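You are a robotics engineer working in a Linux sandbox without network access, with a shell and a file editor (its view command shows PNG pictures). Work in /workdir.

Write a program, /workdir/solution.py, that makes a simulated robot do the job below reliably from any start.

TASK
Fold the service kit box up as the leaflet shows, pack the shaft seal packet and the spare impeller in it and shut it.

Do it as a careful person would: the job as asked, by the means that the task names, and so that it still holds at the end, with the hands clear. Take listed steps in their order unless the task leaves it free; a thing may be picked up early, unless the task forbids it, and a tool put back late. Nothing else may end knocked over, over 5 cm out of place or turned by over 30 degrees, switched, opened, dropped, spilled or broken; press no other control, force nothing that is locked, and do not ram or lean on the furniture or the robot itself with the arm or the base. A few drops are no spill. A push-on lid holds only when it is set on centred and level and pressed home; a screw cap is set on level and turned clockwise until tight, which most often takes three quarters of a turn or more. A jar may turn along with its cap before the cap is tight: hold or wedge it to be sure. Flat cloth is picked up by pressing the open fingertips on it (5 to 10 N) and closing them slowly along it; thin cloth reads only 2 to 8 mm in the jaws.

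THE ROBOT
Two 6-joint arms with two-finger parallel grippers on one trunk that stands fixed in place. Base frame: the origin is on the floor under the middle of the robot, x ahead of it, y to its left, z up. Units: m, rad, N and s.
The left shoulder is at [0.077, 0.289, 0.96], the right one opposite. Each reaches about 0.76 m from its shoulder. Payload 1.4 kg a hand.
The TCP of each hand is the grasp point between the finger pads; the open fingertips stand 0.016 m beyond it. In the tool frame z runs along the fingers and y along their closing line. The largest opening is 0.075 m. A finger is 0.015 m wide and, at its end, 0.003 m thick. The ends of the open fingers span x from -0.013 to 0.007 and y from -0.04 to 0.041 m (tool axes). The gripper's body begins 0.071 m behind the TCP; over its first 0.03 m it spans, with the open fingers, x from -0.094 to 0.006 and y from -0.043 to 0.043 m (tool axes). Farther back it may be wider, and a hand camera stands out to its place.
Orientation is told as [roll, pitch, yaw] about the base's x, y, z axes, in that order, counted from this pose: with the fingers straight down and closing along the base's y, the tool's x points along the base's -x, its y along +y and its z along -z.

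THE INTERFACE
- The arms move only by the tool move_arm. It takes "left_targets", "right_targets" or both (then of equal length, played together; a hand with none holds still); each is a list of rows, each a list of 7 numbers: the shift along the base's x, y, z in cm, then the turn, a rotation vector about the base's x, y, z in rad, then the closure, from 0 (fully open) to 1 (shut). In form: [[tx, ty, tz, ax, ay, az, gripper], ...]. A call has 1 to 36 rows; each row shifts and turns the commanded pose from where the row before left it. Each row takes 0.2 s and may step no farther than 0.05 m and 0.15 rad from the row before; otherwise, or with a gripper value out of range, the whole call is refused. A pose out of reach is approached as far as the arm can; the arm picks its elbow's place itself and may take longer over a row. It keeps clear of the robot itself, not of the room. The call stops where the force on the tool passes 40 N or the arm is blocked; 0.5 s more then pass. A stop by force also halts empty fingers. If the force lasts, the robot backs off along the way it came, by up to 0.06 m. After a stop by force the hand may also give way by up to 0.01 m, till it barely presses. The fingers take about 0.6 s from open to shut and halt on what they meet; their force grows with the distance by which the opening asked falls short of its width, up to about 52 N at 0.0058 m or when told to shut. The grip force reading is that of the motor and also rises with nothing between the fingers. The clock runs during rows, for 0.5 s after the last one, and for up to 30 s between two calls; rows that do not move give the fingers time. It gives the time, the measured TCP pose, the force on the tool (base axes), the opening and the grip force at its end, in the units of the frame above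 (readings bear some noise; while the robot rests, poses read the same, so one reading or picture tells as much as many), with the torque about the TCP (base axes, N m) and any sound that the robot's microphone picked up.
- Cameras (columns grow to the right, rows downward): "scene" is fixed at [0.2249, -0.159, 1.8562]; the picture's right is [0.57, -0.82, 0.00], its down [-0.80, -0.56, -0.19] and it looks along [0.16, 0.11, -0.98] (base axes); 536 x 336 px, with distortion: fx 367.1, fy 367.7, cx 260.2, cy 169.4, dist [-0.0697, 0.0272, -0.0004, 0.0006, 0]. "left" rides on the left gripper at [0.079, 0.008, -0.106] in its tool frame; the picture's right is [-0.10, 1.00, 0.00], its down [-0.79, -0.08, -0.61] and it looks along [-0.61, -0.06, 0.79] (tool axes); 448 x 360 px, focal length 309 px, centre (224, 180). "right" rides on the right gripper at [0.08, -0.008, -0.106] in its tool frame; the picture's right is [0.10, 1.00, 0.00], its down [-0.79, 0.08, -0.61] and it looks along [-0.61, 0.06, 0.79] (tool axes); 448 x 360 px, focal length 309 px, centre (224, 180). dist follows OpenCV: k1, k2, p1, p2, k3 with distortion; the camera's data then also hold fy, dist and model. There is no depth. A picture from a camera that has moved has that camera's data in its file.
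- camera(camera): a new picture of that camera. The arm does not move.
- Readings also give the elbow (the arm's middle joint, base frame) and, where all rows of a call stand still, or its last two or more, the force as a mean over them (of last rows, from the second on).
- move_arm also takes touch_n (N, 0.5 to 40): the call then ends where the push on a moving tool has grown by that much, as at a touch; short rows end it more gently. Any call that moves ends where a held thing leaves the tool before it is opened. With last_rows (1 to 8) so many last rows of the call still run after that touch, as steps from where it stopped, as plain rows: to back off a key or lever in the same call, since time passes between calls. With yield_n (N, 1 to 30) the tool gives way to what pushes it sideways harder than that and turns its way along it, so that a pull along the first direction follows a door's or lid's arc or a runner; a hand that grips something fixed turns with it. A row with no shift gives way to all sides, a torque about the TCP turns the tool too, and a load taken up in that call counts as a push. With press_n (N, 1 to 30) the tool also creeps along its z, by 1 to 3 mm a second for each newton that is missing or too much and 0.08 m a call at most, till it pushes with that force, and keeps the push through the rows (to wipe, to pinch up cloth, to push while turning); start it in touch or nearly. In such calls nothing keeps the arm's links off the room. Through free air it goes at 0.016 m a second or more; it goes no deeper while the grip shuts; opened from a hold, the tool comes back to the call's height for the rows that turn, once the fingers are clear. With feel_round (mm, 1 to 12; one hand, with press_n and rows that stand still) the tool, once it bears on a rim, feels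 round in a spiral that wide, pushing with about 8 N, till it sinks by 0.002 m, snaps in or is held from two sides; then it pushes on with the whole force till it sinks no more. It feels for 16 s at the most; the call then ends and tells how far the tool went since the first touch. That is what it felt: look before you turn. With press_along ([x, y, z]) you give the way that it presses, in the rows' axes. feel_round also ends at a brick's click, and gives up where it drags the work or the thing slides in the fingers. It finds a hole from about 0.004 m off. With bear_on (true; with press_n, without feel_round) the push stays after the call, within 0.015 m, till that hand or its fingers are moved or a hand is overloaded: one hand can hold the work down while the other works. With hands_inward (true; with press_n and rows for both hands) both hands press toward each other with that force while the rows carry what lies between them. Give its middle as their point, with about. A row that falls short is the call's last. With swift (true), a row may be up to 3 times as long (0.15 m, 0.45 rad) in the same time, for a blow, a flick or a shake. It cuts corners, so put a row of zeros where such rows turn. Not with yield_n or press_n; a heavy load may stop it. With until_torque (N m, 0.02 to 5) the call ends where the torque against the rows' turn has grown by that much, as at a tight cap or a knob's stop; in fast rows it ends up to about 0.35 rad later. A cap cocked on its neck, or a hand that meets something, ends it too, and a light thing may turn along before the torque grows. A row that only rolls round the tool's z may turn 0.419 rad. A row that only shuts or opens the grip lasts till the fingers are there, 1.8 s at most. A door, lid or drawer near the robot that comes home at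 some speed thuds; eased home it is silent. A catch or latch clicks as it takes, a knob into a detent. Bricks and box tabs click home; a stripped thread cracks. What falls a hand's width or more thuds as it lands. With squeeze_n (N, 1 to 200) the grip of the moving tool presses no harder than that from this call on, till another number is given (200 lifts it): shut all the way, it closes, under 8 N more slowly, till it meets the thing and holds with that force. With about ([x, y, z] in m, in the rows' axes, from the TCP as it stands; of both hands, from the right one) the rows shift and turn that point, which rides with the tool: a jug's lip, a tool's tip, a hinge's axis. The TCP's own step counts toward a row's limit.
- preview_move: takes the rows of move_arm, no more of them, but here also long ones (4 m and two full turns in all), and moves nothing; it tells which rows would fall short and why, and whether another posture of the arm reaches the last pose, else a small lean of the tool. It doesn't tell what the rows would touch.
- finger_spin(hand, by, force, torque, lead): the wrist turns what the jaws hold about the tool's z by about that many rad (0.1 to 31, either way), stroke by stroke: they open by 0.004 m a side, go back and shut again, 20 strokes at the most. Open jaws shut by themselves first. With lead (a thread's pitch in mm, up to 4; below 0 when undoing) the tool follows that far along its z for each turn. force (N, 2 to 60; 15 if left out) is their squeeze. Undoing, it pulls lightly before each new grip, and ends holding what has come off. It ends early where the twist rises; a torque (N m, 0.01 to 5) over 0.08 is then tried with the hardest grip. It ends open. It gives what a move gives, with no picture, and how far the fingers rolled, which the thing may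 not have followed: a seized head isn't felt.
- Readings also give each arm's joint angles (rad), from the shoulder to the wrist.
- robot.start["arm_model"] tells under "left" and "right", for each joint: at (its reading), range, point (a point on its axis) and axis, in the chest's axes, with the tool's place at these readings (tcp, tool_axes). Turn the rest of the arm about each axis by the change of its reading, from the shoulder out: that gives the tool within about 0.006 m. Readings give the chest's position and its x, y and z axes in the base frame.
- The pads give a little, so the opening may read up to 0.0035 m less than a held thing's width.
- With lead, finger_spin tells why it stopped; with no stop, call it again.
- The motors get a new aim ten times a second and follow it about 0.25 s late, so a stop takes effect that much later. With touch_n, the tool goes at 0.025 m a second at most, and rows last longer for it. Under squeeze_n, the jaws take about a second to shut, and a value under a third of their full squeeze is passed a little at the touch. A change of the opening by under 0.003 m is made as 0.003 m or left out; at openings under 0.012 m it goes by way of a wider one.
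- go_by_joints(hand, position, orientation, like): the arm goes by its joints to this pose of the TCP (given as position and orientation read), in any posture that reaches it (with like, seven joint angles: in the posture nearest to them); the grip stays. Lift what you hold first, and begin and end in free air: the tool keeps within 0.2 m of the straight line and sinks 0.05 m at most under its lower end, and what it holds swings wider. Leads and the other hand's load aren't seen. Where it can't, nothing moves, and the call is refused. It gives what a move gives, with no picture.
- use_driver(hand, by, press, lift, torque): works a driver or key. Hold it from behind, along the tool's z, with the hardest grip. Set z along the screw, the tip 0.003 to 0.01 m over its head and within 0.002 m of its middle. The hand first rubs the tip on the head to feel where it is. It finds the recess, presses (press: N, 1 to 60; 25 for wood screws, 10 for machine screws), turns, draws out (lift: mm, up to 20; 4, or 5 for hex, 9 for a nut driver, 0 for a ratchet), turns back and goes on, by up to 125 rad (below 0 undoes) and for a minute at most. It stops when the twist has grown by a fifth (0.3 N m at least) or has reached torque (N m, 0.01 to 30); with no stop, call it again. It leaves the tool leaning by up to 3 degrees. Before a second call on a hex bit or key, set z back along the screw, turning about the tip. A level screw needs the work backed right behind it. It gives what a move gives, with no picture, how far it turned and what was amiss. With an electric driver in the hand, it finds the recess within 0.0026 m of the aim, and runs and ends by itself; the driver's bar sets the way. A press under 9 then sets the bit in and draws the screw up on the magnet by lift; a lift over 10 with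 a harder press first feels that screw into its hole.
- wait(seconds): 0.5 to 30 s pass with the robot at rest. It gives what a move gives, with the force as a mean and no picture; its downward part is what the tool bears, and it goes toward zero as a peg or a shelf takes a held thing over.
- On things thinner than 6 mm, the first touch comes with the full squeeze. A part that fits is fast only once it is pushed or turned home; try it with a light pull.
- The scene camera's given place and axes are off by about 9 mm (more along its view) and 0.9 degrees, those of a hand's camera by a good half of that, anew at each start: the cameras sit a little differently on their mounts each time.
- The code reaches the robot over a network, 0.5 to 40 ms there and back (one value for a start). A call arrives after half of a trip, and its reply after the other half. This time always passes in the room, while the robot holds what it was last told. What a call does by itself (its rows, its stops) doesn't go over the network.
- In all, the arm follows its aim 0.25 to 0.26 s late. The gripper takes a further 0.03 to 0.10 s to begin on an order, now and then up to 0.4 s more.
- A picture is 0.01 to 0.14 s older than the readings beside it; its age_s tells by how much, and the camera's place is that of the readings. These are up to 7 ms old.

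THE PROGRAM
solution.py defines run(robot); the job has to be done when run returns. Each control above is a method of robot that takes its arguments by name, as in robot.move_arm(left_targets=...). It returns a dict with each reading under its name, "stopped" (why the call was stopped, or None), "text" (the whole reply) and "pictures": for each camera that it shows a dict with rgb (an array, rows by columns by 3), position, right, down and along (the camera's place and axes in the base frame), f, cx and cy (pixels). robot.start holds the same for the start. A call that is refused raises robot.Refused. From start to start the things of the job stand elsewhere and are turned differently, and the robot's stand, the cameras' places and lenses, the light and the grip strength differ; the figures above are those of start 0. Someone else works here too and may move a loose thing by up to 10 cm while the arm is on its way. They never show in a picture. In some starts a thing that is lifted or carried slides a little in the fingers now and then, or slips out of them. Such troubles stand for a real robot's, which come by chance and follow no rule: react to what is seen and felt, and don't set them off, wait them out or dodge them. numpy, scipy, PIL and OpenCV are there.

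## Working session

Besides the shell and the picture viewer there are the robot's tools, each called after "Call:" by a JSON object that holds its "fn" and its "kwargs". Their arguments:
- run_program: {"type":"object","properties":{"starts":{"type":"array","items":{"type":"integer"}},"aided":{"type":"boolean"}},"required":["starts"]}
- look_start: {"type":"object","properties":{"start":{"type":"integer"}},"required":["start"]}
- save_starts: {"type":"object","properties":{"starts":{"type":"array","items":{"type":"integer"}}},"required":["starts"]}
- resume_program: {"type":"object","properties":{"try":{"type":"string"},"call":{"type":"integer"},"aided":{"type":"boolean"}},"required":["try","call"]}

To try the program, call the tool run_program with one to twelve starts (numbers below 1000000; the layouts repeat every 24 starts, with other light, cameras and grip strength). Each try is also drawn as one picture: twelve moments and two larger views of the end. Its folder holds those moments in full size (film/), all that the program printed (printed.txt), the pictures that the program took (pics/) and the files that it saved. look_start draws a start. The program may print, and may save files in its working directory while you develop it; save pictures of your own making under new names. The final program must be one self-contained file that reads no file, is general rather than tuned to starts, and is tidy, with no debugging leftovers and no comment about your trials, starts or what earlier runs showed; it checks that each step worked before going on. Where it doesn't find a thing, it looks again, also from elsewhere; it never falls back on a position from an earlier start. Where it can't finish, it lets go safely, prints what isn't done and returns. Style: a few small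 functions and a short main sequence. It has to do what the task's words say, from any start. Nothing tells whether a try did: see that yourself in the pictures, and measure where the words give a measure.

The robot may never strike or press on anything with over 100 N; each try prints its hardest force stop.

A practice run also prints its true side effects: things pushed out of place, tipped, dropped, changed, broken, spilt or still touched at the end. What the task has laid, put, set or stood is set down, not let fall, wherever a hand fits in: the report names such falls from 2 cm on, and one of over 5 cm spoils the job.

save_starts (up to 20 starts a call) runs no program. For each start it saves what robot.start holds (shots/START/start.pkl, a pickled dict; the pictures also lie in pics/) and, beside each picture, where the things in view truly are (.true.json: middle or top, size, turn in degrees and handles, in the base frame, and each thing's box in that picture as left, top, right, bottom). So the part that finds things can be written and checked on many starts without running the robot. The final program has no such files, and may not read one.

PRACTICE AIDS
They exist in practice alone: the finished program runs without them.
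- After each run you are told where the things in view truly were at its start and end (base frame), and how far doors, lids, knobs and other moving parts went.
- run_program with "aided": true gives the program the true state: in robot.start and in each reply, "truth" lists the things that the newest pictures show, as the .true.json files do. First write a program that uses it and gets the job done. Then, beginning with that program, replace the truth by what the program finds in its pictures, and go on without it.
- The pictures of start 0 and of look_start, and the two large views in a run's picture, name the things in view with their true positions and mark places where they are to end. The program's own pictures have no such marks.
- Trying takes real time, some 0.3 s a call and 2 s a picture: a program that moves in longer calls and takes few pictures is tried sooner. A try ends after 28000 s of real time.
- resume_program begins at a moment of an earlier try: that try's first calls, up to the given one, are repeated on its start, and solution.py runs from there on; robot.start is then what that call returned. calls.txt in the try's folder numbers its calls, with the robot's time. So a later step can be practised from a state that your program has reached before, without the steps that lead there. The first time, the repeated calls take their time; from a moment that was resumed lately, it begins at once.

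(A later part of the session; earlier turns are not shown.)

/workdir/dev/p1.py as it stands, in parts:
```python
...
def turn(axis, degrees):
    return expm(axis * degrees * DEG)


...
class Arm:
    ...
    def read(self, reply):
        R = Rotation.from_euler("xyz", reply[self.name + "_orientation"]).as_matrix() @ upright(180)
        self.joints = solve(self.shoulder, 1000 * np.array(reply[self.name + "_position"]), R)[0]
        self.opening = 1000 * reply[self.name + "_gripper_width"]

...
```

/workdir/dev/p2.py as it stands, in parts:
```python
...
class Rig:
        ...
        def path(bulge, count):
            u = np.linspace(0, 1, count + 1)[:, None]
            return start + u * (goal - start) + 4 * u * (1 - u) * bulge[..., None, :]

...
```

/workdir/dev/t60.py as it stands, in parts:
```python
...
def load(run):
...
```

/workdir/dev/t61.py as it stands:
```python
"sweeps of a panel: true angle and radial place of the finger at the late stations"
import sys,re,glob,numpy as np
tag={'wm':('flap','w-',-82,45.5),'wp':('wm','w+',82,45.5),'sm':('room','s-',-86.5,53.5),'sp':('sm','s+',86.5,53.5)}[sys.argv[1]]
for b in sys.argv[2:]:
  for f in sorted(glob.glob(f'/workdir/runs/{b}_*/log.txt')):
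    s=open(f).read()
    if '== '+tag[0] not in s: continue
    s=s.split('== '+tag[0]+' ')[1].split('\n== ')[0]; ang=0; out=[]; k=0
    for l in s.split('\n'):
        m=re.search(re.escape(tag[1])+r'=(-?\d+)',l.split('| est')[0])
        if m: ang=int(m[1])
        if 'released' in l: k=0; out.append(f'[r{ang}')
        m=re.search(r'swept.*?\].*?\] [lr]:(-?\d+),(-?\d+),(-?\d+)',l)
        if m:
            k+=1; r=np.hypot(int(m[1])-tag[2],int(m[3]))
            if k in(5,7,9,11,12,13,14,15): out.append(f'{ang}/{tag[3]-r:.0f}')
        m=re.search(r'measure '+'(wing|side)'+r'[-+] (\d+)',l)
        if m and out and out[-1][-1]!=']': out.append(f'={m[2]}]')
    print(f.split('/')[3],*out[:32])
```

```bash
cd /workdir; python dev/t61.py sm 127 124 | cut -c1-220; python dev/t61.py sp 127 124 | cut -c1-220;  python dev/t61.py wp 127 124 | cut -c1-220; python dev/t61.py wm 124 | cut -c1-220
```

```text
127_start1201 [r13 62/9 74/10 93/11 115/12 124/12 135/12 135/12 135/12 =90] [r88 88/-151 88/-133 88/-122 88/-109 88/-98 88/-92 88/-92 88/-92 =90] [r88 88/-49 88/-62 88/-64 88/-41 88/-38 88/-38 88/-37 88/-38 [r90 90/-41 9
127_start1211 [r50 52/8 50/10 50/12 50/14 50/12 50/12 50/11 50/9 =57] [r50 52/6 50/12 50/13 50/14 50/11 50/16 50/9 50/8 =55] [r50 57/6 50/10 50/14 50/15 50/12 50/14 50/9 50/9 =52] [r50 50/5
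127_start1212 [r12 61/8 77/9 95/11 117/12 126/13 135/12 135/12 135/12 =88] [r90 90/-151 90/-132 90/-122 90/-107 90/-100 90/-92 90/-92 90/-92 =91] [r89 89/-47 89/-60 89/-62 88/-36 88/-35 88/-38 88/-39 88/-41 [r89 89/-41 8
127_start1213 [r11 54/6 83/7 99/11 118/12 127/12 136/13 136/12 136/12 =87] [r93 93/-151 93/-133 93/-120 93/-106 93/-98 93/-92 93/-91 93/-91 =85] [r89 89/-58 89/-71 89/-71 89/-54 89/-51 89/-52 89/-53 89/-55 [r89 89/-39 89
127_start1214 [r16 59/10 73/11 92/10 116/10 123/11 135/11 135/11 135/10 =90] [r88 88/-152 88/-134 88/-120 88/-105 88/-99 88/-92 88/-92 88/-92 =88] [r88 88/-59 88/-69 88/-71 88/-39 88/-38 88/-37 88/-37 88/-38 [r89 89/-40 
127_start1215 [r11 57/7 81/9 92/11 117/12 125/13 136/12 136/12 136/12 =87] [r92 92/-154 92/-133 92/-118 92/-105 92/-99 92/-92 92/-91 92/-91 =89] [r88 88/-57 88/-68 88/-69 88/-42 88/-44 88/-43 88/-42 88/-42 [r90 90/-42 90
127_start1216 [r0 0/13 0/12 0/14 0/17 0/14 0/16 0/11 0/8 =23] [r0 0/14 0/13 0/12 0/17 0/13 0/11 0/11 0/5 =26] [r0 0/11 0/9 0/14 0/14 0/12 0/13 0/9 0/7 =18] [r0 0/13
127_start1217 [r12 59/8 71/9 90/11 114/11 124/12 136/11 136/11 136/11 =87] [r88 88/-152 88/-134 88/-123 88/-107 88/-98 88/-92 88/-92 88/-92 =86] [r89 89/-47 89/-64 89/-63 89/-36 89/-37 89/-38 89/-38 89/-39 [r89 89/-41 89
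124_start51 [r12 61/7 76/8 93/11 120/12 128/13 135/13 135/13 135/12 =87] [r89 89/-151 89/-133 89/-122 89/-108 89/-99 89/-92 89/-92 89/-92 =89] [r89 89/-47 89/-60 89/-62 88/-36 88/-40 88/-51 88/-60 88/-66 [r90 90/-39 90/-
124_start54 [r15 56/9 76/10 93/11 118/11 125/11 135/12 135/11 135/11 =89] [r89 89/-152 89/-132 89/-123 89/-105 89/-100 89/-93 89/-93 89/-92 =86] [r88 88/-49 88/-60 88/-62 88/-39 88/-45 88/-50 88/-59 88/-66 [r89 89/-37 89
124_start55 [r13 60/8 71/10 98/9 116/10 124/12 135/11 135/11 135/11 =90] [r90 90/-153 90/-132 90/-122 90/-106 90/-99 90/-93 90/-93 90/-93 =87] [r88 88/-58 88/-68 88/-71 88/-40 88/-43 88/-48 88/-61 88/-66 [r90 90/-40 90/-
124_start56 [r17 59/10 75/11 97/10 116/9 122/11 134/11 134/11 134/11 =90] [r87 87/-153 87/-133 87/-119 87/-108 87/-101 87/-94 87/-93 87/-93 =86] [r88 88/-47 88/-62 88/-63 88/-37 88/-43 88/-50 88/-60 88/-66 [r90 90/-41 90
124_start57 [r10 52/8 79/8 94/9 115/12 126/12 136/11 136/11 136/11 =89] [r93 93/-153 93/-132 93/-122 93/-107 93/-97 93/-93 93/-92 93/-92 =86] [r89 89/-56 89/-70 89/-71 89/-50 89/-58 89/-65 89/-71 89/-77 [r89 89/-41 89/-4
124_start59 [r11 56/8 78/9 90/12 114/11 124/11 135/11 135/11 135/11 =88] [r91 91/-151 91/-132 91/-122 91/-108 91/-99 91/-93 91/-93 91/-92 =86] [r89 89/-59 89/-70 89/-71 89/-38 89/-43 89/-51 89/-61 89/-66 [r90 90/-40 90/-
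124_start62 [r11 59/6 79/9 91/11 114/12 123/12 135/12 135/11 135/11 =89] [r89 89/-151 89/-133 89/-122 89/-105 89/-98 89/-93 89/-93 89/-93 =87] [r88 88/-58 88/-69 88/-71 88/-33 88/-42 88/-52 88/-62 88/-66 [r89 89/-41 89/-
124_start63 [r12 58/7 76/7 94/9 117/11 124/12 136/12 136/11 136/11 =89] [r90 90/-152 90/-137 90/-116 90/-107 90/-99 90/-92 90/-92 90/-92 =89] [r89 89/-57 89/-68 89/-70 89/-41 89/-44 89/-49 89/-60 89/-66 [r89 89/-40 89/-4
124_start68 [r15 56/8 74/10 94/9 118/9 127/9 134/10 134/10 136/10 =89] [r91 91/-150 91/-134 91/-123 91/-106 91/-101 91/-92 91/-91 91/-91 =89] [r89 89/-56 89/-67 89/-69 89/-41 89/-42 89/-52 89/-60 89/-66 [r89 89/-36 89/-3
124_start69 [r22 54/11 72/11 92/11 116/11 124/12 134/11 134/12 134/11 =89] [r91 91/-149 91/-136 91/-124 91/-107 91/-97 91/-91 91/-90 91/-90 =87] [r89 89/-49 89/-62 89/-63 88/-38 88/-44 88/-50 88/-60 88/-65 [r89 89/-44 89
124_start70 [r13 58/7 76/8 96/10 119/11 128/11 136/11 136/11 136/11 =88] [r91 91/-151 91/-135 91/-121 91/-104 91/-98 91/-93 91/-92 91/-92 =87] [r88 88/-49 88/-61 88/-62 88/-38 88/-44 88/-48 88/-60 88/-66 [r89 89/-41 89/-
124_start71 [r11 47/6 86/7 100/9 113/15 124/16 135/16 135/15 135/15 =89] [r91 91/-150 91/-133 91/-122 91/-106 91/-99 91/-92 91/-91 91/-91 =88] [r89 89/-49 89/-61 89/-62 88/-35 88/-43 88/-50 88/-57 88/-64 [r90 89/-49 89/-
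127_start1201 [r12 53/9 79/9 94/8 111/10 126/9 136/10 136/10 136/10 =90] [r88 88/-69 88/-78 88/-79 88/-35 88/-36 88/-36 88/-39 88/-40 [r89 89/-35 89/-38 89/-39 89/-39 89/-38 89/-38 89/-38 [r89 89/-145 89/-117 89/-120 89/
127_start1211 [r14 56/10 77/10 90/10 111/9 123/9 135/9 136/9 136/9 =91] [r88 88/-57 88/-67 88/-68 88/-36 88/-37 88/-36 88/-38 88/-39 [r89 89/-35 89/-37 89/-39 89/-39 89/-39 89/-38 89/-38 [r89 89/-145 89/-120 89/-112 89/-
127_start1212 [r15 53/10 79/12 93/9 112/9 124/9 135/9 135/9 135/9 =91] [r88 88/-68 88/-77 88/-79 88/-38 88/-37 88/-36 88/-37 88/-39 [r89 89/-35 89/-37 89/-38 89/-38 89/-37 89/-37 89/-38 [r89 89/-143 89/-121 89/-115 89/-1
127_start1213 [r12 54/8 79/9 97/7 116/9 127/9 136/10 136/9 136/9 =85] [r90 90/-58 90/-69 90/-70 90/-21 90/-22 90/-22 90/-23 90/-26 [r89 89/-37 89/-39 89/-39 89/-36 89/-37 89/-37 89/-37 [r89 89/-139 89/-123 89/-117 89/-10
127_start1214 [r15 53/9 78/9 96/9 116/8 126/9 135/9 135/9 136/9 =88] [r88 88/-60 88/-71 88/-72 88/-35 88/-36 88/-37 88/-39 88/-40 [r89 89/-36 89/-38 89/-38 89/-37 89/-36 89/-36 89/-37 [r89 89/-143 89/-122 89/-116 89/-110
127_start1215 [r8 49/6 77/8 98/7 117/9 126/9 136/9 136/9 137/9 =89] [r89 89/-59 89/-68 89/-69 89/-38 89/-36 89/-37 89/-38 89/-38 [r89 89/-34 89/-37 89/-38 89/-38 89/-37 89/-37 89/-37 [r89 89/-144 89/-125 89/-118 89/-109
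127_start1216 [r15 54/10 77/11 92/9 113/9 128/9 134/9 134/9 136/9 =87] [r86 86/-68 86/-78 86/-79 86/-30 86/-27 86/-36 86/-39 86/-38 [r89 89/-5 89/-8 89/-8 89/-5 89/-3 89/-4 89/-4 [r89 89/-138 89/-131 89/-120 89/-106
127_start1217 [r13 54/8 77/9 92/9 115/10 127/9 136/10 136/10 136/10 =86] [r89 89/-70 89/-78 89/-79 89/-36 89/-35 89/-36 89/-38 89/-39 [r89 89/-36 89/-38 89/-39 89/-38 89/-38 89/-37 89/-38 [r89 89/-137 89/-128 89/-121 89/
124_start51 [r12 53/9 79/10 93/9 114/8 125/9 135/9 135/9 135/9 =89] [r89 89/-68 89/-77 89/-79 89/-36 89/-48 89/-54 89/-58 89/-64 [r90 90/-37 90/-38 90/-38 90/-38 90/-37 90/-37 90/-37 =51] [r90 90/-143 90/-125 90/-115
124_start54 [r12 52/8 79/9 93/8 117/8 126/9 135/9 136/9 138/9 =86] [r90 90/-69 90/-77 90/-79 90/-35 90/-43 90/-53 90/-59 90/-65 [r89 89/-39 89/-39 89/-38 89/-37 89/-38 89/-36 89/-37 [r89 89/-141 89/-130 89/-116 89/-104
124_start55 [r12 51/9 79/11 94/9 116/9 126/9 134/9 134/9 134/9 =87] [r88 88/-61 88/-71 88/-72 88/-39 88/-45 88/-56 88/-61 88/-66 [r89 89/-37 89/-38 89/-39 89/-38 89/-37 89/-37 89/-37 =0] [r89 89/-139 89/-126 89/-119
124_start56 [r10 51/6 77/8 97/7 113/12 123/12 135/12 135/11 135/11 =86] [r89 89/-70 89/-79 89/-79 89/-37 89/-44 89/-55 89/-60 89/-64 [r90 90/-35 90/-37 90/-38 90/-38 90/-38 90/-38 90/-37 [r90 90/-140 90/-127 90/-119 90/-
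124_start57 [r11 52/7 80/9 94/9 115/9 128/9 136/9 136/9 136/9 =86] [r89 89/-61 89/-71 89/-71 89/-23 89/-30 89/-40 89/-48 89/-55 [r90 90/-35 90/-38 90/-39 90/-38 90/-38 90/-37 90/-37 [r90 90/-131 90/-123 90/-114 90/-108
124_start59 [r12 55/9 79/11 93/10 112/9 124/10 133/9 133/9 135/10 =86] [r88 88/-57 88/-68 88/-70 88/-36 88/-43 88/-53 88/-58 88/-64 [r89 89/-38 89/-38 89/-39 89/-39 89/-39 89/-38 89/-36 [r89 89/-133 89/-126 89/-112 89/-1
124_start62 [r11 53/8 78/9 94/8 117/8 128/9 136/9 136/9 136/9 =87] [r90 90/-58 90/-68 90/-69 90/-38 90/-44 90/-52 90/-59 90/-64 [r89 89/-35 89/-38 89/-38 89/-37 89/-36 89/-36 89/-37 [r89 89/-141 89/-125 89/-119 89/-106
124_start63 [r9 52/6 74/8 101/7 115/11 125/10 136/10 136/10 136/10 =89] [r89 89/-59 89/-69 89/-70 89/-39 89/-44 89/-55 89/-60 89/-66 [r89 89/-35 89/-37 89/-38 89/-37 89/-36 89/-37 89/-37 [r89 89/-147 89/-119 89/-113 89/-
124_start68 [r12 56/9 77/10 90/10 114/9 122/10 135/9 135/9 135/9 =89] [r89 89/-61 89/-70 89/-71 89/-39 89/-46 89/-54 89/-60 89/-66 [r89 89/-38 89/-40 89/-40 89/-39 89/-38 89/-38 89/-38 =3] [r89 89/-143 89/-130 89/-116
124_start69 [r15 56/11 75/10 89/10 112/9 126/9 136/9 136/9 136/9 =87] [r89 89/-69 89/-79 89/-79 89/-36 89/-44 89/-53 89/-61 89/-65 [r89 89/-33 89/-40 89/-41 89/-37 89/-37 89/-38 89/-38 [r89 89/-35 89/-38 89/-38 89/-38
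124_start70 [r10 54/7 76/8 95/7 118/8 128/8 136/9 136/8 137/9 =87] [r90 90/-69 90/-78 90/-79 90/-36 90/-44 90/-55 90/-61 90/-65 [r89 89/-35 89/-37 89/-38 89/-37 89/-36 89/-36 89/-38 [r89 89/-143 89/-125 89/-117 89/-109
124_start71 [r12 54/9 77/10 92/9 114/9 125/10 135/10 135/9 135/9 =88] [r89 89/-70 89/-77 89/-77 89/-37 89/-45 89/-53 89/-60 89/-66 [r92 92/-70 92/-79 92/-77 92/-37 92/-43 92/-52 92/-61 92/-65 [r92 92/-60 92/-66 92/-66
127_start1201 [r24 58/11 73/9 84/8 106/10 124/9 138/9 138/9 138/9 =90]
127_start1211 [r12 56/8 77/10 96/9 111/9 121/8 136/8 136/8 136/8 =89]
127_start1212 [r12 55/8 79/9 92/8 115/8 126/9 140/9 140/9 140/9 =90]
127_start1213 [r12 55/8 81/9 96/8 120/8 130/9 140/9 140/9 140/9 =90]
127_start1214 [r16 54/9 79/10 91/9 111/9 120/9 137/9 137/9 137/9 =89]
127_start1215 [r12 55/7 80/8 92/8 114/8 130/9 146/8 146/8 146/8 =90]
127_start1216 [r14 54/8 80/9 93/9 116/9 130/10 140/10 140/10 140/10 =90]
127_start1217 [r14 57/8 77/10 90/9 112/9 126/9 140/9 140/9 140/9 =90]
124_start51 [r9 51/6 76/8 90/9 113/8 126/8 138/8 138/8 138/8 =89]
124_start54 [r11 52/7 78/8 93/10 118/10 129/10 143/9 143/9 143/9 =89]
124_start55 [r14 55/9 79/10 90/9 113/10 125/9 138/9 139/9 139/9 =90]
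124_start56 [r12 53/8 72/9 93/8 109/9 125/8 133/9 135/8 135/8 =87]
124_start57 [r10 50/5 78/6 92/9 116/10 132/10 142/9 142/9 142/9 =90]
124_start59 [r9 55/6 76/8 99/8 116/7 123/8 148/8 148/8 148/8 =86]
124_start62 [r16 54/8 78/10 95/9 107/9 121/9 136/8 136/8 140/8 =89]
124_start63 [r12 51/8 78/8 91/7 114/7 127/7 144/7 144/6 144/6 =90]
124_start68 [r17 59/11 73/10 81/9 102/8 124/9 141/9 141/9 141/8 =87]
124_start69 [r10 50/7 76/7 90/10 113/10 126/10 138/9 138/9 138/9 =90]
124_start70 [r12 53/9 79/9 90/9 115/9 125/9 139/9 139/9 139/9 =90]
124_start51 [r50 57/7 82/9 98/10 116/13 126/13 138/14 138/13 138/12 =100] [r90 90/-146 90/-130 90/-119 90/-107 90/-100 90/-94 90/-94 90/-94 =89]
124_start54 [r15 55/7 71/8 95/9 116/11 125/10 135/12 135/11 138/10 =90] [r92 92/-147 92/-129 92/-119 92/-106 92/-100 92/-94 92/-94 92/-94 =89]
124_start55 [r18 58/9 76/10 89/10 115/11 126/11 135/12 136/12 136/12 =90] [r93 93/-144 93/-128 93/-121 93/-108 93/-102 93/-95 93/-95 93/-95 =90]
124_start56 [r17 56/10 76/10 91/10 116/11 125/11 136/12 140/11 140/12 =100] [r94 94/-145 94/-133 94/-119 94/-109 94/-100 94/-96 94/-95 94/-95 =87]
124_start57 [r4 5/10 5/9 5/12 5/15 5/14 5/17 5/4 5/4 =19] [r16 49/6 71/7 93/8 114/9 123/10 137/11 139/10 139/10 =95] [r89 89/-148 89/-129 89/-119 89/-108 89/-99 89/-94 89/-94 89/-94 =90]
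124_start59 [r0 0/17 0/18 0/16 0/15 0/9 0/17 0/11 0/8 =20] [r0 0/11 0/17 0/13 0/12 0/10 0/13 0/11 0/6 =19] [r1 2/13 2/16 2/14 2/14 2/14 2/10 2/10 2/8 =23] [r10 49/7
124_start62 [r12 58/5 81/7 89/13 115/13 125/14 137/14 140/14 142/6 =90] [r91 91/-146 91/-130 91/-119 91/-111 91/-104 91/-95 91/-95 91/-94 =89]
124_start63 [r9 41/4 87/4 98/9 102/16 119/15 134/16 135/15 135/14 =90] [r92 92/-146 92/-128 92/-120 92/-107 92/-99 92/-91 92/-91 92/-91 =90]
124_start68 [r22 50/9 71/9 92/8 112/9 124/9 133/10 133/9 136/9 =90] [r90 90/-141 90/-131 90/-125 90/-114 90/-102 90/-94 90/-94 90/-94 =87]
124_start69 [r5 40/1 93/2 91/11 93/19 109/19 128/19 135/9 139/-2 =56] [r56 59/7 84/10 104/10 110/16 113/22 129/22 132/17 139/2 =90] [r95 95/-147 95/-131 95/-120 95/-108 95/-100 95/-95 95/-95 95/-95 =90]
124_start70 [r9 54/5 81/5 90/12 108/14 120/14 133/14 138/12 140/7 =81] [r92 92/-145 92/-128 92/-121 92/-107 92/-102 92/-94 92/-94 92/-94 =90]
```

```bash
cd /workdir; awk '/== wp /,0' runs/127_start1216/log.txt | grep -v '^look' | cut -c1-230 | awk 'NR>0' | tail -120
```

```text
893 swept [  0.  -66.2 104.3] [-0.2  0.6  1.7] r:1,-68,102 P-0,1,-1 w40.0 g0
894 swept [ 0.  78.1 43. ] [0.  0.4 0.2] l:1,78,41 P0,0,-0 w0.0 g0
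894 swept [  0.  -66.2 104.3] [-0.2  0.7  2.1] r:0,-67,102 P-0,1,-0 w40.0 g0
895 swept [ 0.  78.1 43. ] [0.  0.4 0.2] l:1,78,41 P0,-0,-0 w0.0 g0 fl=79
895 swept [  0.  -64.9 100.1] [-0.1  0.7  1.9] r:-1,-64,102 P0,2,-1 w40.0 g0
896 swept [ 0.  78.1 43. ] [0.  0.5 0.2] l:1,77,41 P0,-1,0 w0.0 g0 ld=60 fl=96
896 swept [  0.  -62.2  95.5] [-0.   0.5  1.8] r:-1,-60,96 P-0,2,-1 w40.0 g0
897 swept [ 0.  78.1 43. ] [0.  0.6 0.2] l:1,77,41 P0,-2,0 w0.0 g0 ld=59 fl=105
897 swept [  0.  -59.6  91.7] [0.  0.2 1.7] r:-0,-56,92 P0,2,-1 w40.0 g1
898 swept [ 0.  78.1 43. ] [0.  0.8 0.2] l:1,77,41 P0,-2,0 w0.0 g0 fl=110
898 swept [  0.  -58.9  86.4] [-0.  -0.3  1.3] r:0,-54,90 P0,3,-1 w40.0 g1
899 swept [ 0.  78.1 43. ] [0.  1.  0.2] l:1,76,41 P0,-2,0 w0.0 g0 ld=63 fl=114
899 swept [  0.  -60.8  76.9] [-0.1 -0.9  0.8] r:1,-54,81 P0,2,-1 w40.0 g0
900 swept [ 0.  78.1 43. ] [0.  1.1 0.2] l:1,76,41 P0,-2,0 w0.0 g0 ld=69
900 swept [  0.  -63.   67.4] [-0.2 -1.3  0.5] r:1,-59,69 P-0,1,-2 w40.0 g1
901 swept [ 0.  78.1 43. ] [0.  1.3 0.2] l:1,76,41 P0,-2,0 w0.0 g0 ld=75 fl=110
901 swept [  0.  -64.6  57.7] [-0.3 -1.6  0.4] r:1,-61,59 P0,1,-2 w40.0 g2
902 swept [ 0.  78.1 43. ] [0.  1.4 0.2] l:1,76,41 P0,-2,0 w0.0 g0 ld=76
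902 swept [  0.  -64.6  57.7] [-0.3 -1.8  0.6] r:0,-62,56 P-0,1,-2 w40.3 g1
903 swept [ 0.  78.1 43. ] [0.  1.6 0.2] l:1,77,41 P0,-2,0 w0.0 g0
903 swept [  0.  -64.6  57.7] [-0.3 -2.   0.8] r:0,-62,56 P-0,0,-1 w40.3 g2
903 held r:0,-62,56 P-0,0,-1 w40.3 g2
903 tucked r:0,-62,56 P-0,0,-1 w40.3 g2
904 shifted r:-1,-32,71 P-0,0,-3 w56.5 g0 ld=79 fl=97
906 pressed r:1,-28,61 P1,0,-14 w56.5 g1 ld=83 w+=116 fl=96
inside packet [ 23.2 103.5  -2.5] 0.0
peer left 0.95 [165.   0.]
coarse 80.0 look left 0.94 [ 0.5  1.  -0.1]
measure lid 82
915 hold r:-3,-37,62 P1,2,-19 w0.0 g45 bk=88 ld=85 w+=112 fl=93
   ! 916 ['stopped in row 10 (right hand): the force on the tool passed its limit at 40 N (the readings are from after the stop); the commanded pose is now the measured one']
916 SETBACK a move was cut short: stopped in row 10 (right hand): the force on the tool passed its limit at 40 N (the readings are from after the stop); the commanded pose is now the measured one l:-181,402,188 P0,-0,-2 w75.0 g0 l
again [405.4  26.2 740. ] 2.458684160384438 0.9
left 0.96 (0, 180, 0)
right 0.95 (0, 0, 0)
926 swept [  0.  115.7  46.5] [0. 0. 0.] l:2,116,46 P0,-1,-2 w0.0 g0 ld=84 w+=110 fl=93
926 swept [  0.  -78.1  43. ] [0. 0. 0.] r:0,-78,43 P-0,0,-1 w0.0 g0
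927 swept [  0.  107.3  52.6] [0.1 0.1 0.2] l:-1,106,51 P0,-0,0 w0.0 g0
927 swept [  0.  -78.1  43. ] [ 0.  -0.1  0. ] r:2,-77,43 P-0,0,-0 w0.0 g0
928 swept [ 0.  99.  56.8] [0.1 0.4 0.2] l:-0,96,56 P0,-0,0 w0.0 g0
928 swept [  0.  -78.1  43. ] [ 0.  -0.2  0. ] r:1,-77,43 P0,1,-0 w0.0 g0
929 swept [ 0.  90.  59.6] [0.2 0.9 0.2] l:-1,84,60 P0,0,0 w0.0 g0
929 swept [  0.  -78.1  43. ] [ 0.  -0.4  0. ] r:2,-76,43 P-0,1,-0 w0.0 g0
930 swept [ 0.  81.8 60.9] [0.1 1.3 0.2] l:1,78,61 P0,-0,-0 w0.0 g0
930 swept [  0.  -78.1  43. ] [ 0.  -0.6  0. ] r:2,-76,44 P-0,1,-0 w0.0 g0
931 swept [ 0.  75.6 61.1] [0.1 1.4 0.5] l:0,74,58 P0,-1,-2 w0.0 g0
931 swept [  0.  -78.1  43. ] [ 0.  -0.9  0. ] r:2,-76,44 P-0,1,-0 w0.0 g0
932 swept [ 0.  71.4 60.9] [0.1 1.3 0.8] l:0,73,58 P-0,-2,-3 w0.0 g0 ld=82 fl=95
932 swept [  0.  -78.1  43. ] [ 0.  -1.1  0. ] r:2,-76,43 P-0,1,-0 w0.0 g0
933 swept [ 0.  62.  68.4] [0.1 1.1 1.4] l:0,63,64 P0,-1,-0 w0.0 g1 ld=69 w+=100 fl=78
933 swept [  0.  -78.1  43. ] [ 0.  -1.2  0. ] r:2,-76,43 P0,0,0 w0.0 g0
934 swept [ 0.  51.9 75.1] [0.  1.  2.1] l:1,54,69 P0,-1,0 w0.0 g0 ld=66
934 swept [  0.  -78.1  43. ] [ 0.  -1.4  0. ] r:2,-77,43 P-0,0,-0 w0.0 g0
935 swept [ 0.  43.1 79.9] [-0.   0.3  2.9] l:0,51,73 P-0,-1,-1 w0.0 g0 bk=85
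935 swept [  0.  -78.1  43. ] [ 0.  -1.2  0. ] r:3,-79,42 P-0,-0,-0 w0.0 g0
936 swept [ 0.  39.3 81.6] [-0.1 -0.2  3. ] l:1,45,76 P0,-2,-1 w0.0 g0
936 swept [  0.  -78.1  43. ] [ 0.  -1.1  0. ] r:3,-79,42 P-0,-0,-0 w0.0 g0
937 swept [ 0.  38.8 80.9] [-0.1 -0.5  3. ] l:1,43,77 P0,-2,-0 w0.0 g0
937 swept [  0.  -78.1  43. ] [ 0. -1.  0.] r:3,-79,42 P-0,-0,0 w0.0 g0
938 swept [ 0.  38.8 80.9] [-0.1 -0.7  2.9] l:-0,42,77 P0,-2,0 w0.0 g0
938 swept [  0.  -78.1  43. ] [ 0. -1.  0.] r:3,-78,42 P-0,-1,0 w0.0 g0
939 swept [ 0.  38.8 80.9] [-0.1 -0.6  2.9] l:1,39,78 P0,-1,0 w0.0 g0 ld=68
939 swept [  0.  -78.1  43. ] [ 0.  -0.9  0. ] r:3,-78,42 P-0,-1,0 w0.0 g0
939 held r:3,-78,42 P-0,-1,0 w0.0 g0
941 swept [ 0.  38.8 80.9] [0. 0. 0.] l:1,40,77 P0,-0,-2 w0.0 g1
941 swept [  0.  -40.3 141. ] [0. 0. 0.] r:0,-39,139 P0,0,-1 w40.0 g0
942 swept [ 0.  38.8 80.9] [-0.1 -0.1  0.5] l:1,40,77 P0,-0,-2 w0.0 g0
942 swept [  0.  -40.3 141. ] [-0.  -0.1  0.2] r:0,-39,139 P0,0,-1 w40.0 g0
943 swept [ 0.  38.8 80.9] [-0.2 -0.2  1. ] l:1,40,77 P0,-0,-1 w0.0 g0
943 swept [  0.  -40.3 141. ] [-0.2 -0.2  0.3] r:2,-39,140 P-0,1,-1 w40.0 g0
944 swept [ 0.  38.8 80.9] [-0.3 -0.3  1.4] l:1,40,77 P-0,-0,-1 w0.0 g0
944 swept [  0.  -54.6 117.1] [-0.1 -0.3  0.4] r:-1,-53,116 P0,0,0 w40.0 g0
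945 swept [ 0.  38.8 80.9] [-0.5 -0.4  1.8] l:1,40,78 P-0,-1,-0 w0.0 g0 ld=70
945 swept [  0.  -61.3 100.7] [ 0.1 -0.1  0.6] r:-2,-63,99 P0,0,-1 w40.0 g0
946 swept [ 0.  38.8 80.9] [-0.5 -0.4  2.2] l:1,39,78 P-0,-1,0 w0.0 g0
946 swept [  0.  -61.3 100.7] [0.3 0.1 1. ] r:-3,-63,98 P0,0,-1 w40.0 g0
947 swept [ 0.  38.8 80.9] [-0.5 -0.3  2.6] l:-0,38,78 P-0,-0,-0 w0.0 g0
947 swept [  0.  -61.3 100.7] [0.6 0.3 1.3] r:-2,-64,98 P1,0,-0 w40.0 g0
947 held r:-2,-64,98 P1,0,-0 w40.0 g0
948 swept [ 0.  53.1 88. ] [0. 0. 0.] l:-2,53,86 P0,1,1 w0.0 g0
948 swept [  0.  -61.3 100.7] [0. 0. 0.] r:-3,-64,97 P0,0,-1 w40.0 g0
949 swept [  0.  108.1  83. ] [ 0.  -0.   0.1] l:-1,108,82 P0,0,1 w0.0 g0
949 swept [  0.  -61.3 100.7] [0.3 0.2 0.5] r:-3,-64,97 P0,0,-1 w40.0 g0
950 swept [  0.  108.1  43. ] [-0.1  0.1  0.2] l:1,108,42 P0,0,0 w0.0 g0
950 swept [  0.  -61.3 100.7] [0.5 0.4 0.9] r:-3,-63,97 P0,0,-1 w40.0 g0
951 swept [ 0.  88.1 43. ] [-0.1  0.2  0.3] l:0,87,43 P0,-0,-0 w0.0 g0 fl=79
951 swept [  0.  -61.3 100.7] [0.7 0.6 1.4] r:-2,-63,97 P1,1,-0 w40.0 g0
952 swept [ 0.  78.1 43. ] [-0.1 -0.1  0.3] l:1,81,42 P-0,-2,-2 w0.0 g0
952 swept [  0.  -61.3 100.7] [0.7 0.7 1.9] r:-0,-62,97 P1,1,0 w40.0 g0
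953 swept [ 0.  78.1 43. ] [-0.1 -0.4  0.3] l:1,81,42 P-0,-2,-2 w0.0 g0
953 swept [  0.  -61.3 100.7] [0.8 0.8 2.3] r:-0,-62,97 P1,1,0 w40.0 g0
954 swept [ 0.  78.1 43. ] [-0.1 -0.6  0.3] l:1,80,42 P-0,-2,-1 w0.0 g0
954 swept [  0.  -61.3 100.7] [0.8 0.9 2.7] r:-0,-62,97 P1,1,1 w40.0 g0
955 swept [ 0.  78.1 43. ] [-0.1 -0.8  0.3] l:2,80,43 P0,-2,-1 w0.0 g0 fl=84
955 swept [  0.  -62.   98.2] [0.7 0.8 2.8] r:2,-61,97 P1,1,1 w40.0 g0
956 swept [ 0.  78.1 43. ] [-0.1 -1.   0.3] l:2,80,43 P0,-2,-1 w0.0 g0
956 swept [  0.  -62.2  95.5] [0.5 0.8 2.7] r:2,-61,97 P0,1,0 w40.0 g0
957 swept [ 0.  78.1 43. ] [-0.1 -1.   0.3] l:2,78,43 P0,-3,-0 w0.0 g0 fl=91
957 swept [  0.  -59.6  91.7] [0.4 0.6 2.3] r:1,-58,95 P0,2,-1 w40.0 g1
958 swept [ 0.  78.1 43. ] [-0.1 -1.   0.3] l:2,78,43 P0,-3,-0 w0.0 g0 fl=101
958 swept [  0.  -58.9  86.4] [0.1 0.5 2.2] r:3,-57,87 P0,2,-1 w40.0 g0
959 swept [ 0.  78.1 43. ] [-0.1 -1.   0.3] l:2,78,43 P0,-3,-0 w0.0 g0 ld=74 fl=106
959 swept [  0.  -60.8  76.9] [-0.2  0.2  2.1] r:2,-58,78 P-0,1,-0 w40.0 g0
960 swept [ 0.  78.1 43. ] [-0.1 -0.9  0.3] l:2,78,43 P0,-3,0 w0.0 g0 bk=86 ld=76
960 swept [  0.  -63.   67.4] [-0.4 -0.2  1.6] r:3,-59,71 P-0,1,-0 w40.0 g0
961 swept [ 0.  78.1 43. ] [-0.1 -0.8  0.3] l:2,77,43 P0,-3,-0 w0.0 g0 ld=79 fl=105
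961 swept [  0.  -64.6  57.7] [-0.5 -0.5  1.4] r:1,-62,60 P-0,0,-0 w40.0 g1
962 swept [ 0.  78.1 43. ] [-0.1 -0.7  0.3] l:2,77,43 P0,-3,-0 w0.0 g0 ld=80
962 swept [  0.  -64.6  57.7] [-0.5 -0.6  1.5] r:0,-63,57 P-0,0,-0 w40.0 g1
963 swept [ 0.  78.1 43. ] [-0.1 -0.6  0.3] l:2,77,43 P0,-3,-0 w0.0 g0
963 swept [  0.  -64.6  57.7] [-0.5 -0.8  1.5] r:0,-63,57 P-0,-0,-0 w40.0 g1
963 held r:0,-63,57 P-0,-0,-0 w40.0 g1
963 tucked r:0,-63,57 P-0,-0,-0 w40.0 g1
964 shifted r:-1,-32,71 P0,0,-4 w56.3 g0 ld=83 fl=93
966 pressed r:1,-28,66 P1,1,-15 w56.3 g0 bk=88 w+=101
inside packet [  1.2 100.7  -2.4] 0.0
peer right 0.94 [195.   0.]
coarse 90.0 look right 0.97 [ 2.2  1.  -0. ]
measure lid 89
973 == shut box[419  21 741] 1 t0 bk=87 be+=89 ld=83 s+=90 w+=103 be-=90 w-=96 s-=91 fl=93 fr=90 fe+=90 fe-=90 in=93 tp=86 | est[418.4  11.5 742.4  -1.5] s-=93 s+=90 fe-=90 fe+=90 be-=90 be+=89 fr=89 tp=90 in=90 bk=88 ld=89 fl=90 
```

```bash
cd /workdir; awk '/== wp /,0' runs/127_start1216/log.txt | grep -E '^[0-9]+ (==|set |carried|gripped|down)|inside|w\+=|==' | cut -c1-330 | head -50; tail -1 runs/127_start1216/log.txt; cat dev/devkit.py | head -80
```

```text
785 == wp box[485   8 742] 42 t0 be+=88 s+=89 w+=100 be-=88 w-=96 s-=91 fl=78 fr=90 fe+=90 fe-=90 in=93 tp=86 | est[485.   -3.5 742.7  39.5] s-=91 s+=85 fe-=90 fe+=90 be-=90 be+=88 fr=92 tp=90 in=90 fl=79 w-=95 w+=90
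832 == back box[407  23 741] 5 t0 bk=41 be+=88 ld=0 s+=89 w+=99 be-=88 w-=96 s-=91 fl=74 fr=90 fe+=90 fe-=90 in=93 tp=86 | est[407.7  14.9 742.4   2.3] s-=92 s+=91 fe-=90 fe+=90 be-=90 be+=88 fr=88 tp=90 in=90 bk=42 fl=78 w-=95 w+=101
835 down r:134,-273,-5 P0,0,-2 w75.0 g0
836 gripped r:134,-273,-4 P0,0,-0 w51.5 g16
838 carried r:27,-1,69 P1,1,0 w51.5 g17
840 set r:32,2,4 P0,1,-4 w49.0 g17 box[417  26 741] 1 t0 bk=38
inside packet [55.5  6.6 -2.5] 0.71
845 == pk box[417  26 741] 1 t0 bk=38 be+=88 s+=89 w+=99 be-=88 w-=96 s-=91 fl=74 fr=90 fe+=90 fe-=90 in=93 tp=86 | est[414.7  15.5 742.5  -0.3] s-=92 s+=89 fe-=90 fe+=90 be-=90 be+=88 fr=89 tp=90 in=90 bk=42 fl=78 w-=95 w+=101
850 down r:184,-195,-2 P1,0,-2 w75.0 g0
851 gripped r:188,-196,-2 P0,0,-0 w52.7 g18
853 carried r:-42,-1,76 P1,1,-2 w52.7 g17
855 set r:-43,-3,3 P1,1,-4 w52.7 g17
inside impeller [-38.3  -3.   -2.4] 0.86
860 == pi box[417  26 741] 1 t0 bk=38 be+=88 s+=89 w+=99 be-=88 w-=96 s-=91 fl=74 fr=90 fe+=90 fe-=90 in=93 tp=86 | est[418.3  15.1 742.4  -1.7] s-=92 s+=93 fe-=90 fe+=90 be-=90 be+=89 fr=89 tp=90 in=90 bk=41 fl=78 w-=95 w+=101
906 pressed r:1,-28,61 P1,0,-14 w56.5 g1 ld=83 w+=116 fl=96
inside packet [ 23.2 103.5  -2.5] 0.0
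915 hold r:-3,-37,62 P1,2,-19 w0.0 g45 bk=88 ld=85 w+=112 fl=93
916 SETBACK a move was cut short: stopped in row 10 (right hand): the force on the tool passed its limit at 40 N (the readings are from after the stop); the commanded pose is now the measured one l:-181,402,188 P0,-0,-2 w75.0 g0 ld=93 w+=139 fl=86
926 swept [  0.  115.7  46.5] [0. 0. 0.] l:2,116,46 P0,-1,-2 w0.0 g0 ld=84 w+=110 fl=93
933 swept [ 0.  62.  68.4] [0.1 1.1 1.4] l:0,63,64 P0,-1,-0 w0.0 g1 ld=69 w+=100 fl=78
966 pressed r:1,-28,66 P1,1,-15 w56.3 g0 bk=88 w+=101
inside packet [  1.2 100.7  -2.4] 0.0
973 == shut box[419  21 741] 1 t0 bk=87 be+=89 ld=83 s+=90 w+=103 be-=90 w-=96 s-=91 fl=93 fr=90 fe+=90 fe-=90 in=93 tp=86 | est[418.4  11.5 742.4  -1.5] s-=93 s+=90 fe-=90 fe+=90 be-=90 be+=89 fr=89 tp=90 in=90 bk=88 ld=89 fl=90 w-=90 w+=90
973 == shut box[419  21 741] 1 t0 bk=87 be+=89 ld=83 s+=90 w+=103 be-=90 w-=96 s-=91 fl=93 fr=90 fe+=90 fe-=90 in=93 tp=86 | est[418.4  11.5 742.4  -1.5] s-=93 s+=90 fe-=90 fe+=90 be-=90 be+=89 fr=89 tp=90 in=90 bk=88 ld=89 fl=90 w-=90 w+=90
import sys,os,pickle,glob,time,numpy as np,cv2
np.set_printoptions(precision=1,suppress=True,linewidth=220)
SHORT={'left side':'side-','right side':'side+','left front ear':'front ear-','right front ear':'front ear+','left back ear':'back ear-','right back ear':'back ear+',
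 'front wall':'front','wall top':'top','inner wall':'inner','back wall':'back','lid':'lid','lid flap':'flap','left lid wing':'wing-','right lid wing':'wing+'}
AB={'side-':'s-','side+':'s+','front ear-':'fe-','front ear+':'fe+','back ear-':'be-','back ear+':'be+','front':'fr','top':'tp','inner':'in','back':'bk','lid':'ld','flap':'fl','wing-':'w-','wing+':'w+'}
class Spy:
    "wraps the robot: counts calls, keeps the truth"
    def __init__(s,robot):
        s.r=robot; s.start=robot.start; s.Refused=robot.Refused; s.T={}; s.n=0; s.pics=[]; s.take(robot.start)
    def take(s,r):
        if 'clock' in r: s.clock=r['clock']
        if 'left_position' in r: s.last=r
        t=r.get('truth',[]); t=t if isinstance(t,list) else t['things']
        for x in t: n=x['name'].replace('service kit box ',''); s.T[SHORT.get(n,n)]=x
    def __getattr__(s,k):
        f=getattr(s.r,k)
        def g(**kw):
            r=f(**kw); s.n+=1; s.take(r)
            if k!='preview_move':
                odd=[l for l in r['text'].split('\n') if l and not l.startswith(('stops so far','left_','right_','clock','chest','left joints','right joints'))]
                if odd and k!='camera': print('   !',s.n,str(odd)[:300])
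            if k=='camera': s.pics.append(dict(n=s.n,cam=kw['camera'],pic=r['pictures'][kw['camera']],r={a:b for a,b in s.last.items() if a.startswith(('left_','right_'))},T=dict(s.T)))
            return r
        return g
    def ang(s,n): return s.T[n]['now']
    def box(s): b=s.T['service kit box']; return np.array(b['centre'])*1000,b['yaw']
def show(rig,tag,hands='',est=False):
    s=rig.robot; o=[f'{s.n} {tag}']
    for h,a in rig.arms.items():
        if h[0] in hands: o.append(f"{h[0]}:"+'%.0f,%.0f,%.0f'%tuple(rig.at(h)[0])+' P%.0f,%.0f,%.0f'%tuple(rig.push(h))+f" w{a.opening:.1f} g{s.last[h+'_grasp_force']:.0f}")
    if 'service kit box' in s.T:
        c,y=s.box(); b=np.r_[c,y,s.T['service kit box']['tilt']]; old=s.__dict__.setdefault('old',{})
        if est or np.abs(b-old.get('b',0)).max()>2.5: o.append(f"box{c.round().astype(int)} {y:.0f} t{b[4]:.0f}"); old['b']=b
        for n,t in s.T.items():
            if 'now' in t and (abs(t['now']-old.get(n,0))>1 or est and abs(t['now'])>1.5): o.append(f"{AB[n]}={t['now']:.0f}"); old[n]=t['now']
    if est: o.append(f"| est{rig.belief.x[:4]} "+' '.join(f"{AB[n]}={rig.belief.angle(n):.0f}" for n in AB if abs(rig.belief.angle(n))>0.9))
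    print(*o)
def key(r): return f"{r['clock']:.1f}_"+'_'.join(f'{v:.3f}' for v in list(r['left_position'])+list(r['right_position']))
def staged(robot,Rig,stages):
    "runs the stages; after each one a checkpoint is saved, which a resumed run picks up"
    sys.stdout=open('log.txt','w',buffering=1)
    spy=Spy(robot); first=0; rig=None
    if robot.start['clock']>0:
        best=None
        for f in glob.glob('/workdir/dev/ck/*.key'):
            v=np.loadtxt(f); d=abs(v[0]-spy.clock)*0.003+np.abs(v[1:]-np.r_[spy.last['left_position'],spy.last['right_position']]).sum()
            if best is None or d<best[0]: best=(d,f)
        print('resume',best); rig,name,spy.T,spy.n=pickle.load(open(best[1][:-4]+'.pkl','rb')); rig.robot=spy; spy.take(robot.start); rig.note(robot.start)
        for h,a in rig.arms.items(): a.cal=rig.belief.x[rig.belief.CAL[h]]; a.rewind(a.state())
        first=[f.__name__ for f in stages].index(name)+1
    else: rig=Rig(spy)
    try:
        for f in stages[first:]:
            f(rig); spy.take(spy.wait(seconds=0.5)); show(rig,'== '+f.__name__,est=True)
            rig.robot=None; p=f"/workdir/dev/ck/{os.path.basename(os.getcwd())}_{f.__name__}"
            pickle.dump((rig,f.__name__,spy.T,spy.n),open(p+'.pkl','wb')); rig.robot=spy
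            np.savetxt(p+'.key',np.r_[spy.clock,spy.last['left_position'],spy.last['right_position']])
    except Exception:
        import traceback; print(traceback.format_exc()[-1500:]); show(rig,'failed','lr',True)
    pickle.dump(spy.pics,open('pics.pkl','wb'))
```

```bash
cd /workdir; cat > dev/t62.py <<'E'
"items in the box: seen against true places"
import sys,re,glob,pickle,numpy as np
sys.path.insert(0,'/workdir/dev')
from p6 import *
np.set_printoptions(precision=0,suppress=True,linewidth=200)
for b in sys.argv[1:]:
  for f in sorted(glob.glob(f'/workdir/dev/ck/{b}_*_pi.pkl')):
    run=f.split('/')[-1][:-7]
    rig,_,T,n=pickle.load(open(f,'rb'))
    s=open(f'/workdir/runs/{run}/log.txt').read().split('== pi')[0]
    bx=T['service kit box']; c=np.array(bx['centre'])*1000; R=turn(Z,bx['yaw'])
    o=[run]
    for it,key in (('packet','packet'),('impeller','impeller')):
        k=[k for k in T if key in k][0]
        m=re.findall(r'inside '+it+r' \[(.*?)\] ([\d.]+)',s)[-1]
        o+= [it[:3], 'true',((np.array(T[k]['centre'])*1000-c)@R), round((T[k]['yaw']-bx['yaw']+90)%180-90) if it=='packet' else '', 'seen',np.array(m[0].split(),float)[:2],m[1]]
    print(*o)
E
python dev/t62.py 119 120 121 124 127
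```

```text
119_start0 pac true [35.  4. 11.] -2 seen [40.  2.] 0.85 imp true [-36.   2.  10.]  seen [-40.  -0.] 0.87
119_start12 pac true [31.  3. 11.] 1 seen [33.  2.] 0.9 imp true [-38.  -0.  10.]  seen [-41.  -1.] 0.86
119_start13 pac true [36.  5. 11.] 1 seen [39.  2.] 0.87 imp true [-40.   5.  10.]  seen [-43.   1.] 0.83
119_start16 pac true [32.  3. 11.] 1 seen [35.  7.] 0.9 imp true [-33.  -0.  10.]  seen [-35.  -2.] 0.88
119_start17 pac true [30.  3. 11.] -1 seen [33.  2.] 0.89 imp true [-35.   2.  10.]  seen [-37.   2.] 0.85
119_start19 pac true [26.  1. 11.] 2 seen [28.  3.] 0.88 imp true [-39.  -0.  10.]  seen [-40.  -1.] 0.87
119_start1 pac true [35.  3. 11.] -2 seen [40.  3.] 0.84 imp true [-36.   0.  10.]  seen [-37.  -1.] 0.85
119_start2 pac true [31.  3. 11.] 0 seen [36.  4.] 0.86 imp true [-37.   2.  10.]  seen [-39.  -0.] 0.79
119_start4 pac true [31.  3. 11.] -2 seen [35.  5.] 0.83 imp true [-39.   4.  10.]  seen [-39.   1.] 0.84
119_start5 pac true [32.  2. 11.] -1 seen [34.  0.] 0.88 imp true [-36.   2.  10.]  seen [-38.  -1.] 0.87
121_start30 pac true [31.  7. 11.] 0 seen [34.  2.] 0.86 imp true [-39.   3.  10.]  seen [-40.  -2.] 0.82
121_start33 pac true [36.  3. 11.] 1 seen [37.  3.] 0.83 imp true [-33.  -1.  10.]  seen [-35.  -4.] 0.83
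121_start38 pac true [32.  2. 11.] 0 seen [37.  1.] 0.87 imp true [-35.  -1.  10.]  seen [-37.  -1.] 0.87
124_start51 pac true [35.  4. 11.] 0 seen [42.  3.] 0.79 imp true [-34.   1.  10.]  seen [-37.   0.] 0.83
124_start54 pac true [29.  2. 11.] 1 seen [32.  0.] 0.92 imp true [-39.   1.  10.]  seen [-40.  -0.] 0.85
124_start55 pac true [30.  6. 11.] -2 seen [32.  6.] 0.9 imp true [-36.  -1.  10.]  seen [-39.  -2.] 0.87
124_start57 pac true [35. -3. 11.] 0 seen [36. -3.] 0.84 imp true [-27.  -1.  10.]  seen [-30.  -4.] 0.76
124_start59 pac true [35.  1. 11.] 4 seen [37.  2.] 0.92 imp true [-37.  -2.  10.]  seen [-38.  -2.] 0.87
124_start62 pac true [31.  3. 11.] 1 seen [33.  5.] 0.88 imp true [-36.   1.  10.]  seen [-38.   1.] 0.88
124_start63 pac true [31.  2. 11.] 2 seen [33.  1.] 0.88 imp true [-37.  -3.  10.]  seen [-38.  -2.] 0.86
124_start68 pac true [29.  1. 11.] -1 seen [31.  2.] 0.87 imp true [-37.   1.  10.]  seen [-38.   0.] 0.82
124_start69 pac true [27. -1. 11.] 0 seen [31. -3.] 0.91 imp true [-43.  -4.  10.]  seen [-45.  -6.] 0.67
124_start70 pac true [31.  1. 11.] 0 seen [33.  2.] 0.89 imp true [-38.   0.  10.]  seen [-41.   1.] 0.86
127_start1201 pac true [33.  1. 11.] 2 seen [48.  2.] 0.72 imp true [-39.  -1.  10.]  seen [-41.  -2.] 0.86
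127_start1211 pac true [29.  3. 11.] 0 seen [32.  6.] 0.87 imp true [-41.   3.  10.]  seen [-42.   2.] 0.85
127_start1212 pac true [33.  4. 11.] -1 seen [37.  6.] 0.89 imp true [-38.  -1.  10.]  seen [-40.  -1.] 0.86
127_start1213 pac true [27.  3. 11.] 2 seen [29.  2.] 0.91 imp true [-38.   2.  10.]  seen [-39.  -0.] 0.83
127_start1214 pac true [33.  2. 11.] 1 seen [37.  1.] 0.87 imp true [-37.   2.  10.]  seen [-38.  -0.] 0.84
127_start1215 pac true [30.  1. 11.] -2 seen [34.  1.] 0.88 imp true [-34.  -2.  10.]  seen [-36.  -2.] 0.88
127_start1216 pac true [49.  5. 11.] -1 seen [56.  7.] 0.71 imp true [-35.  -1.  10.]  seen [-38.  -3.] 0.86
127_start1217 pac true [33.  3. 11.] 1 seen [46. -9.] 0.81 imp true [-35.   3.  10.]  seen [-36.   1.] 0.85
```

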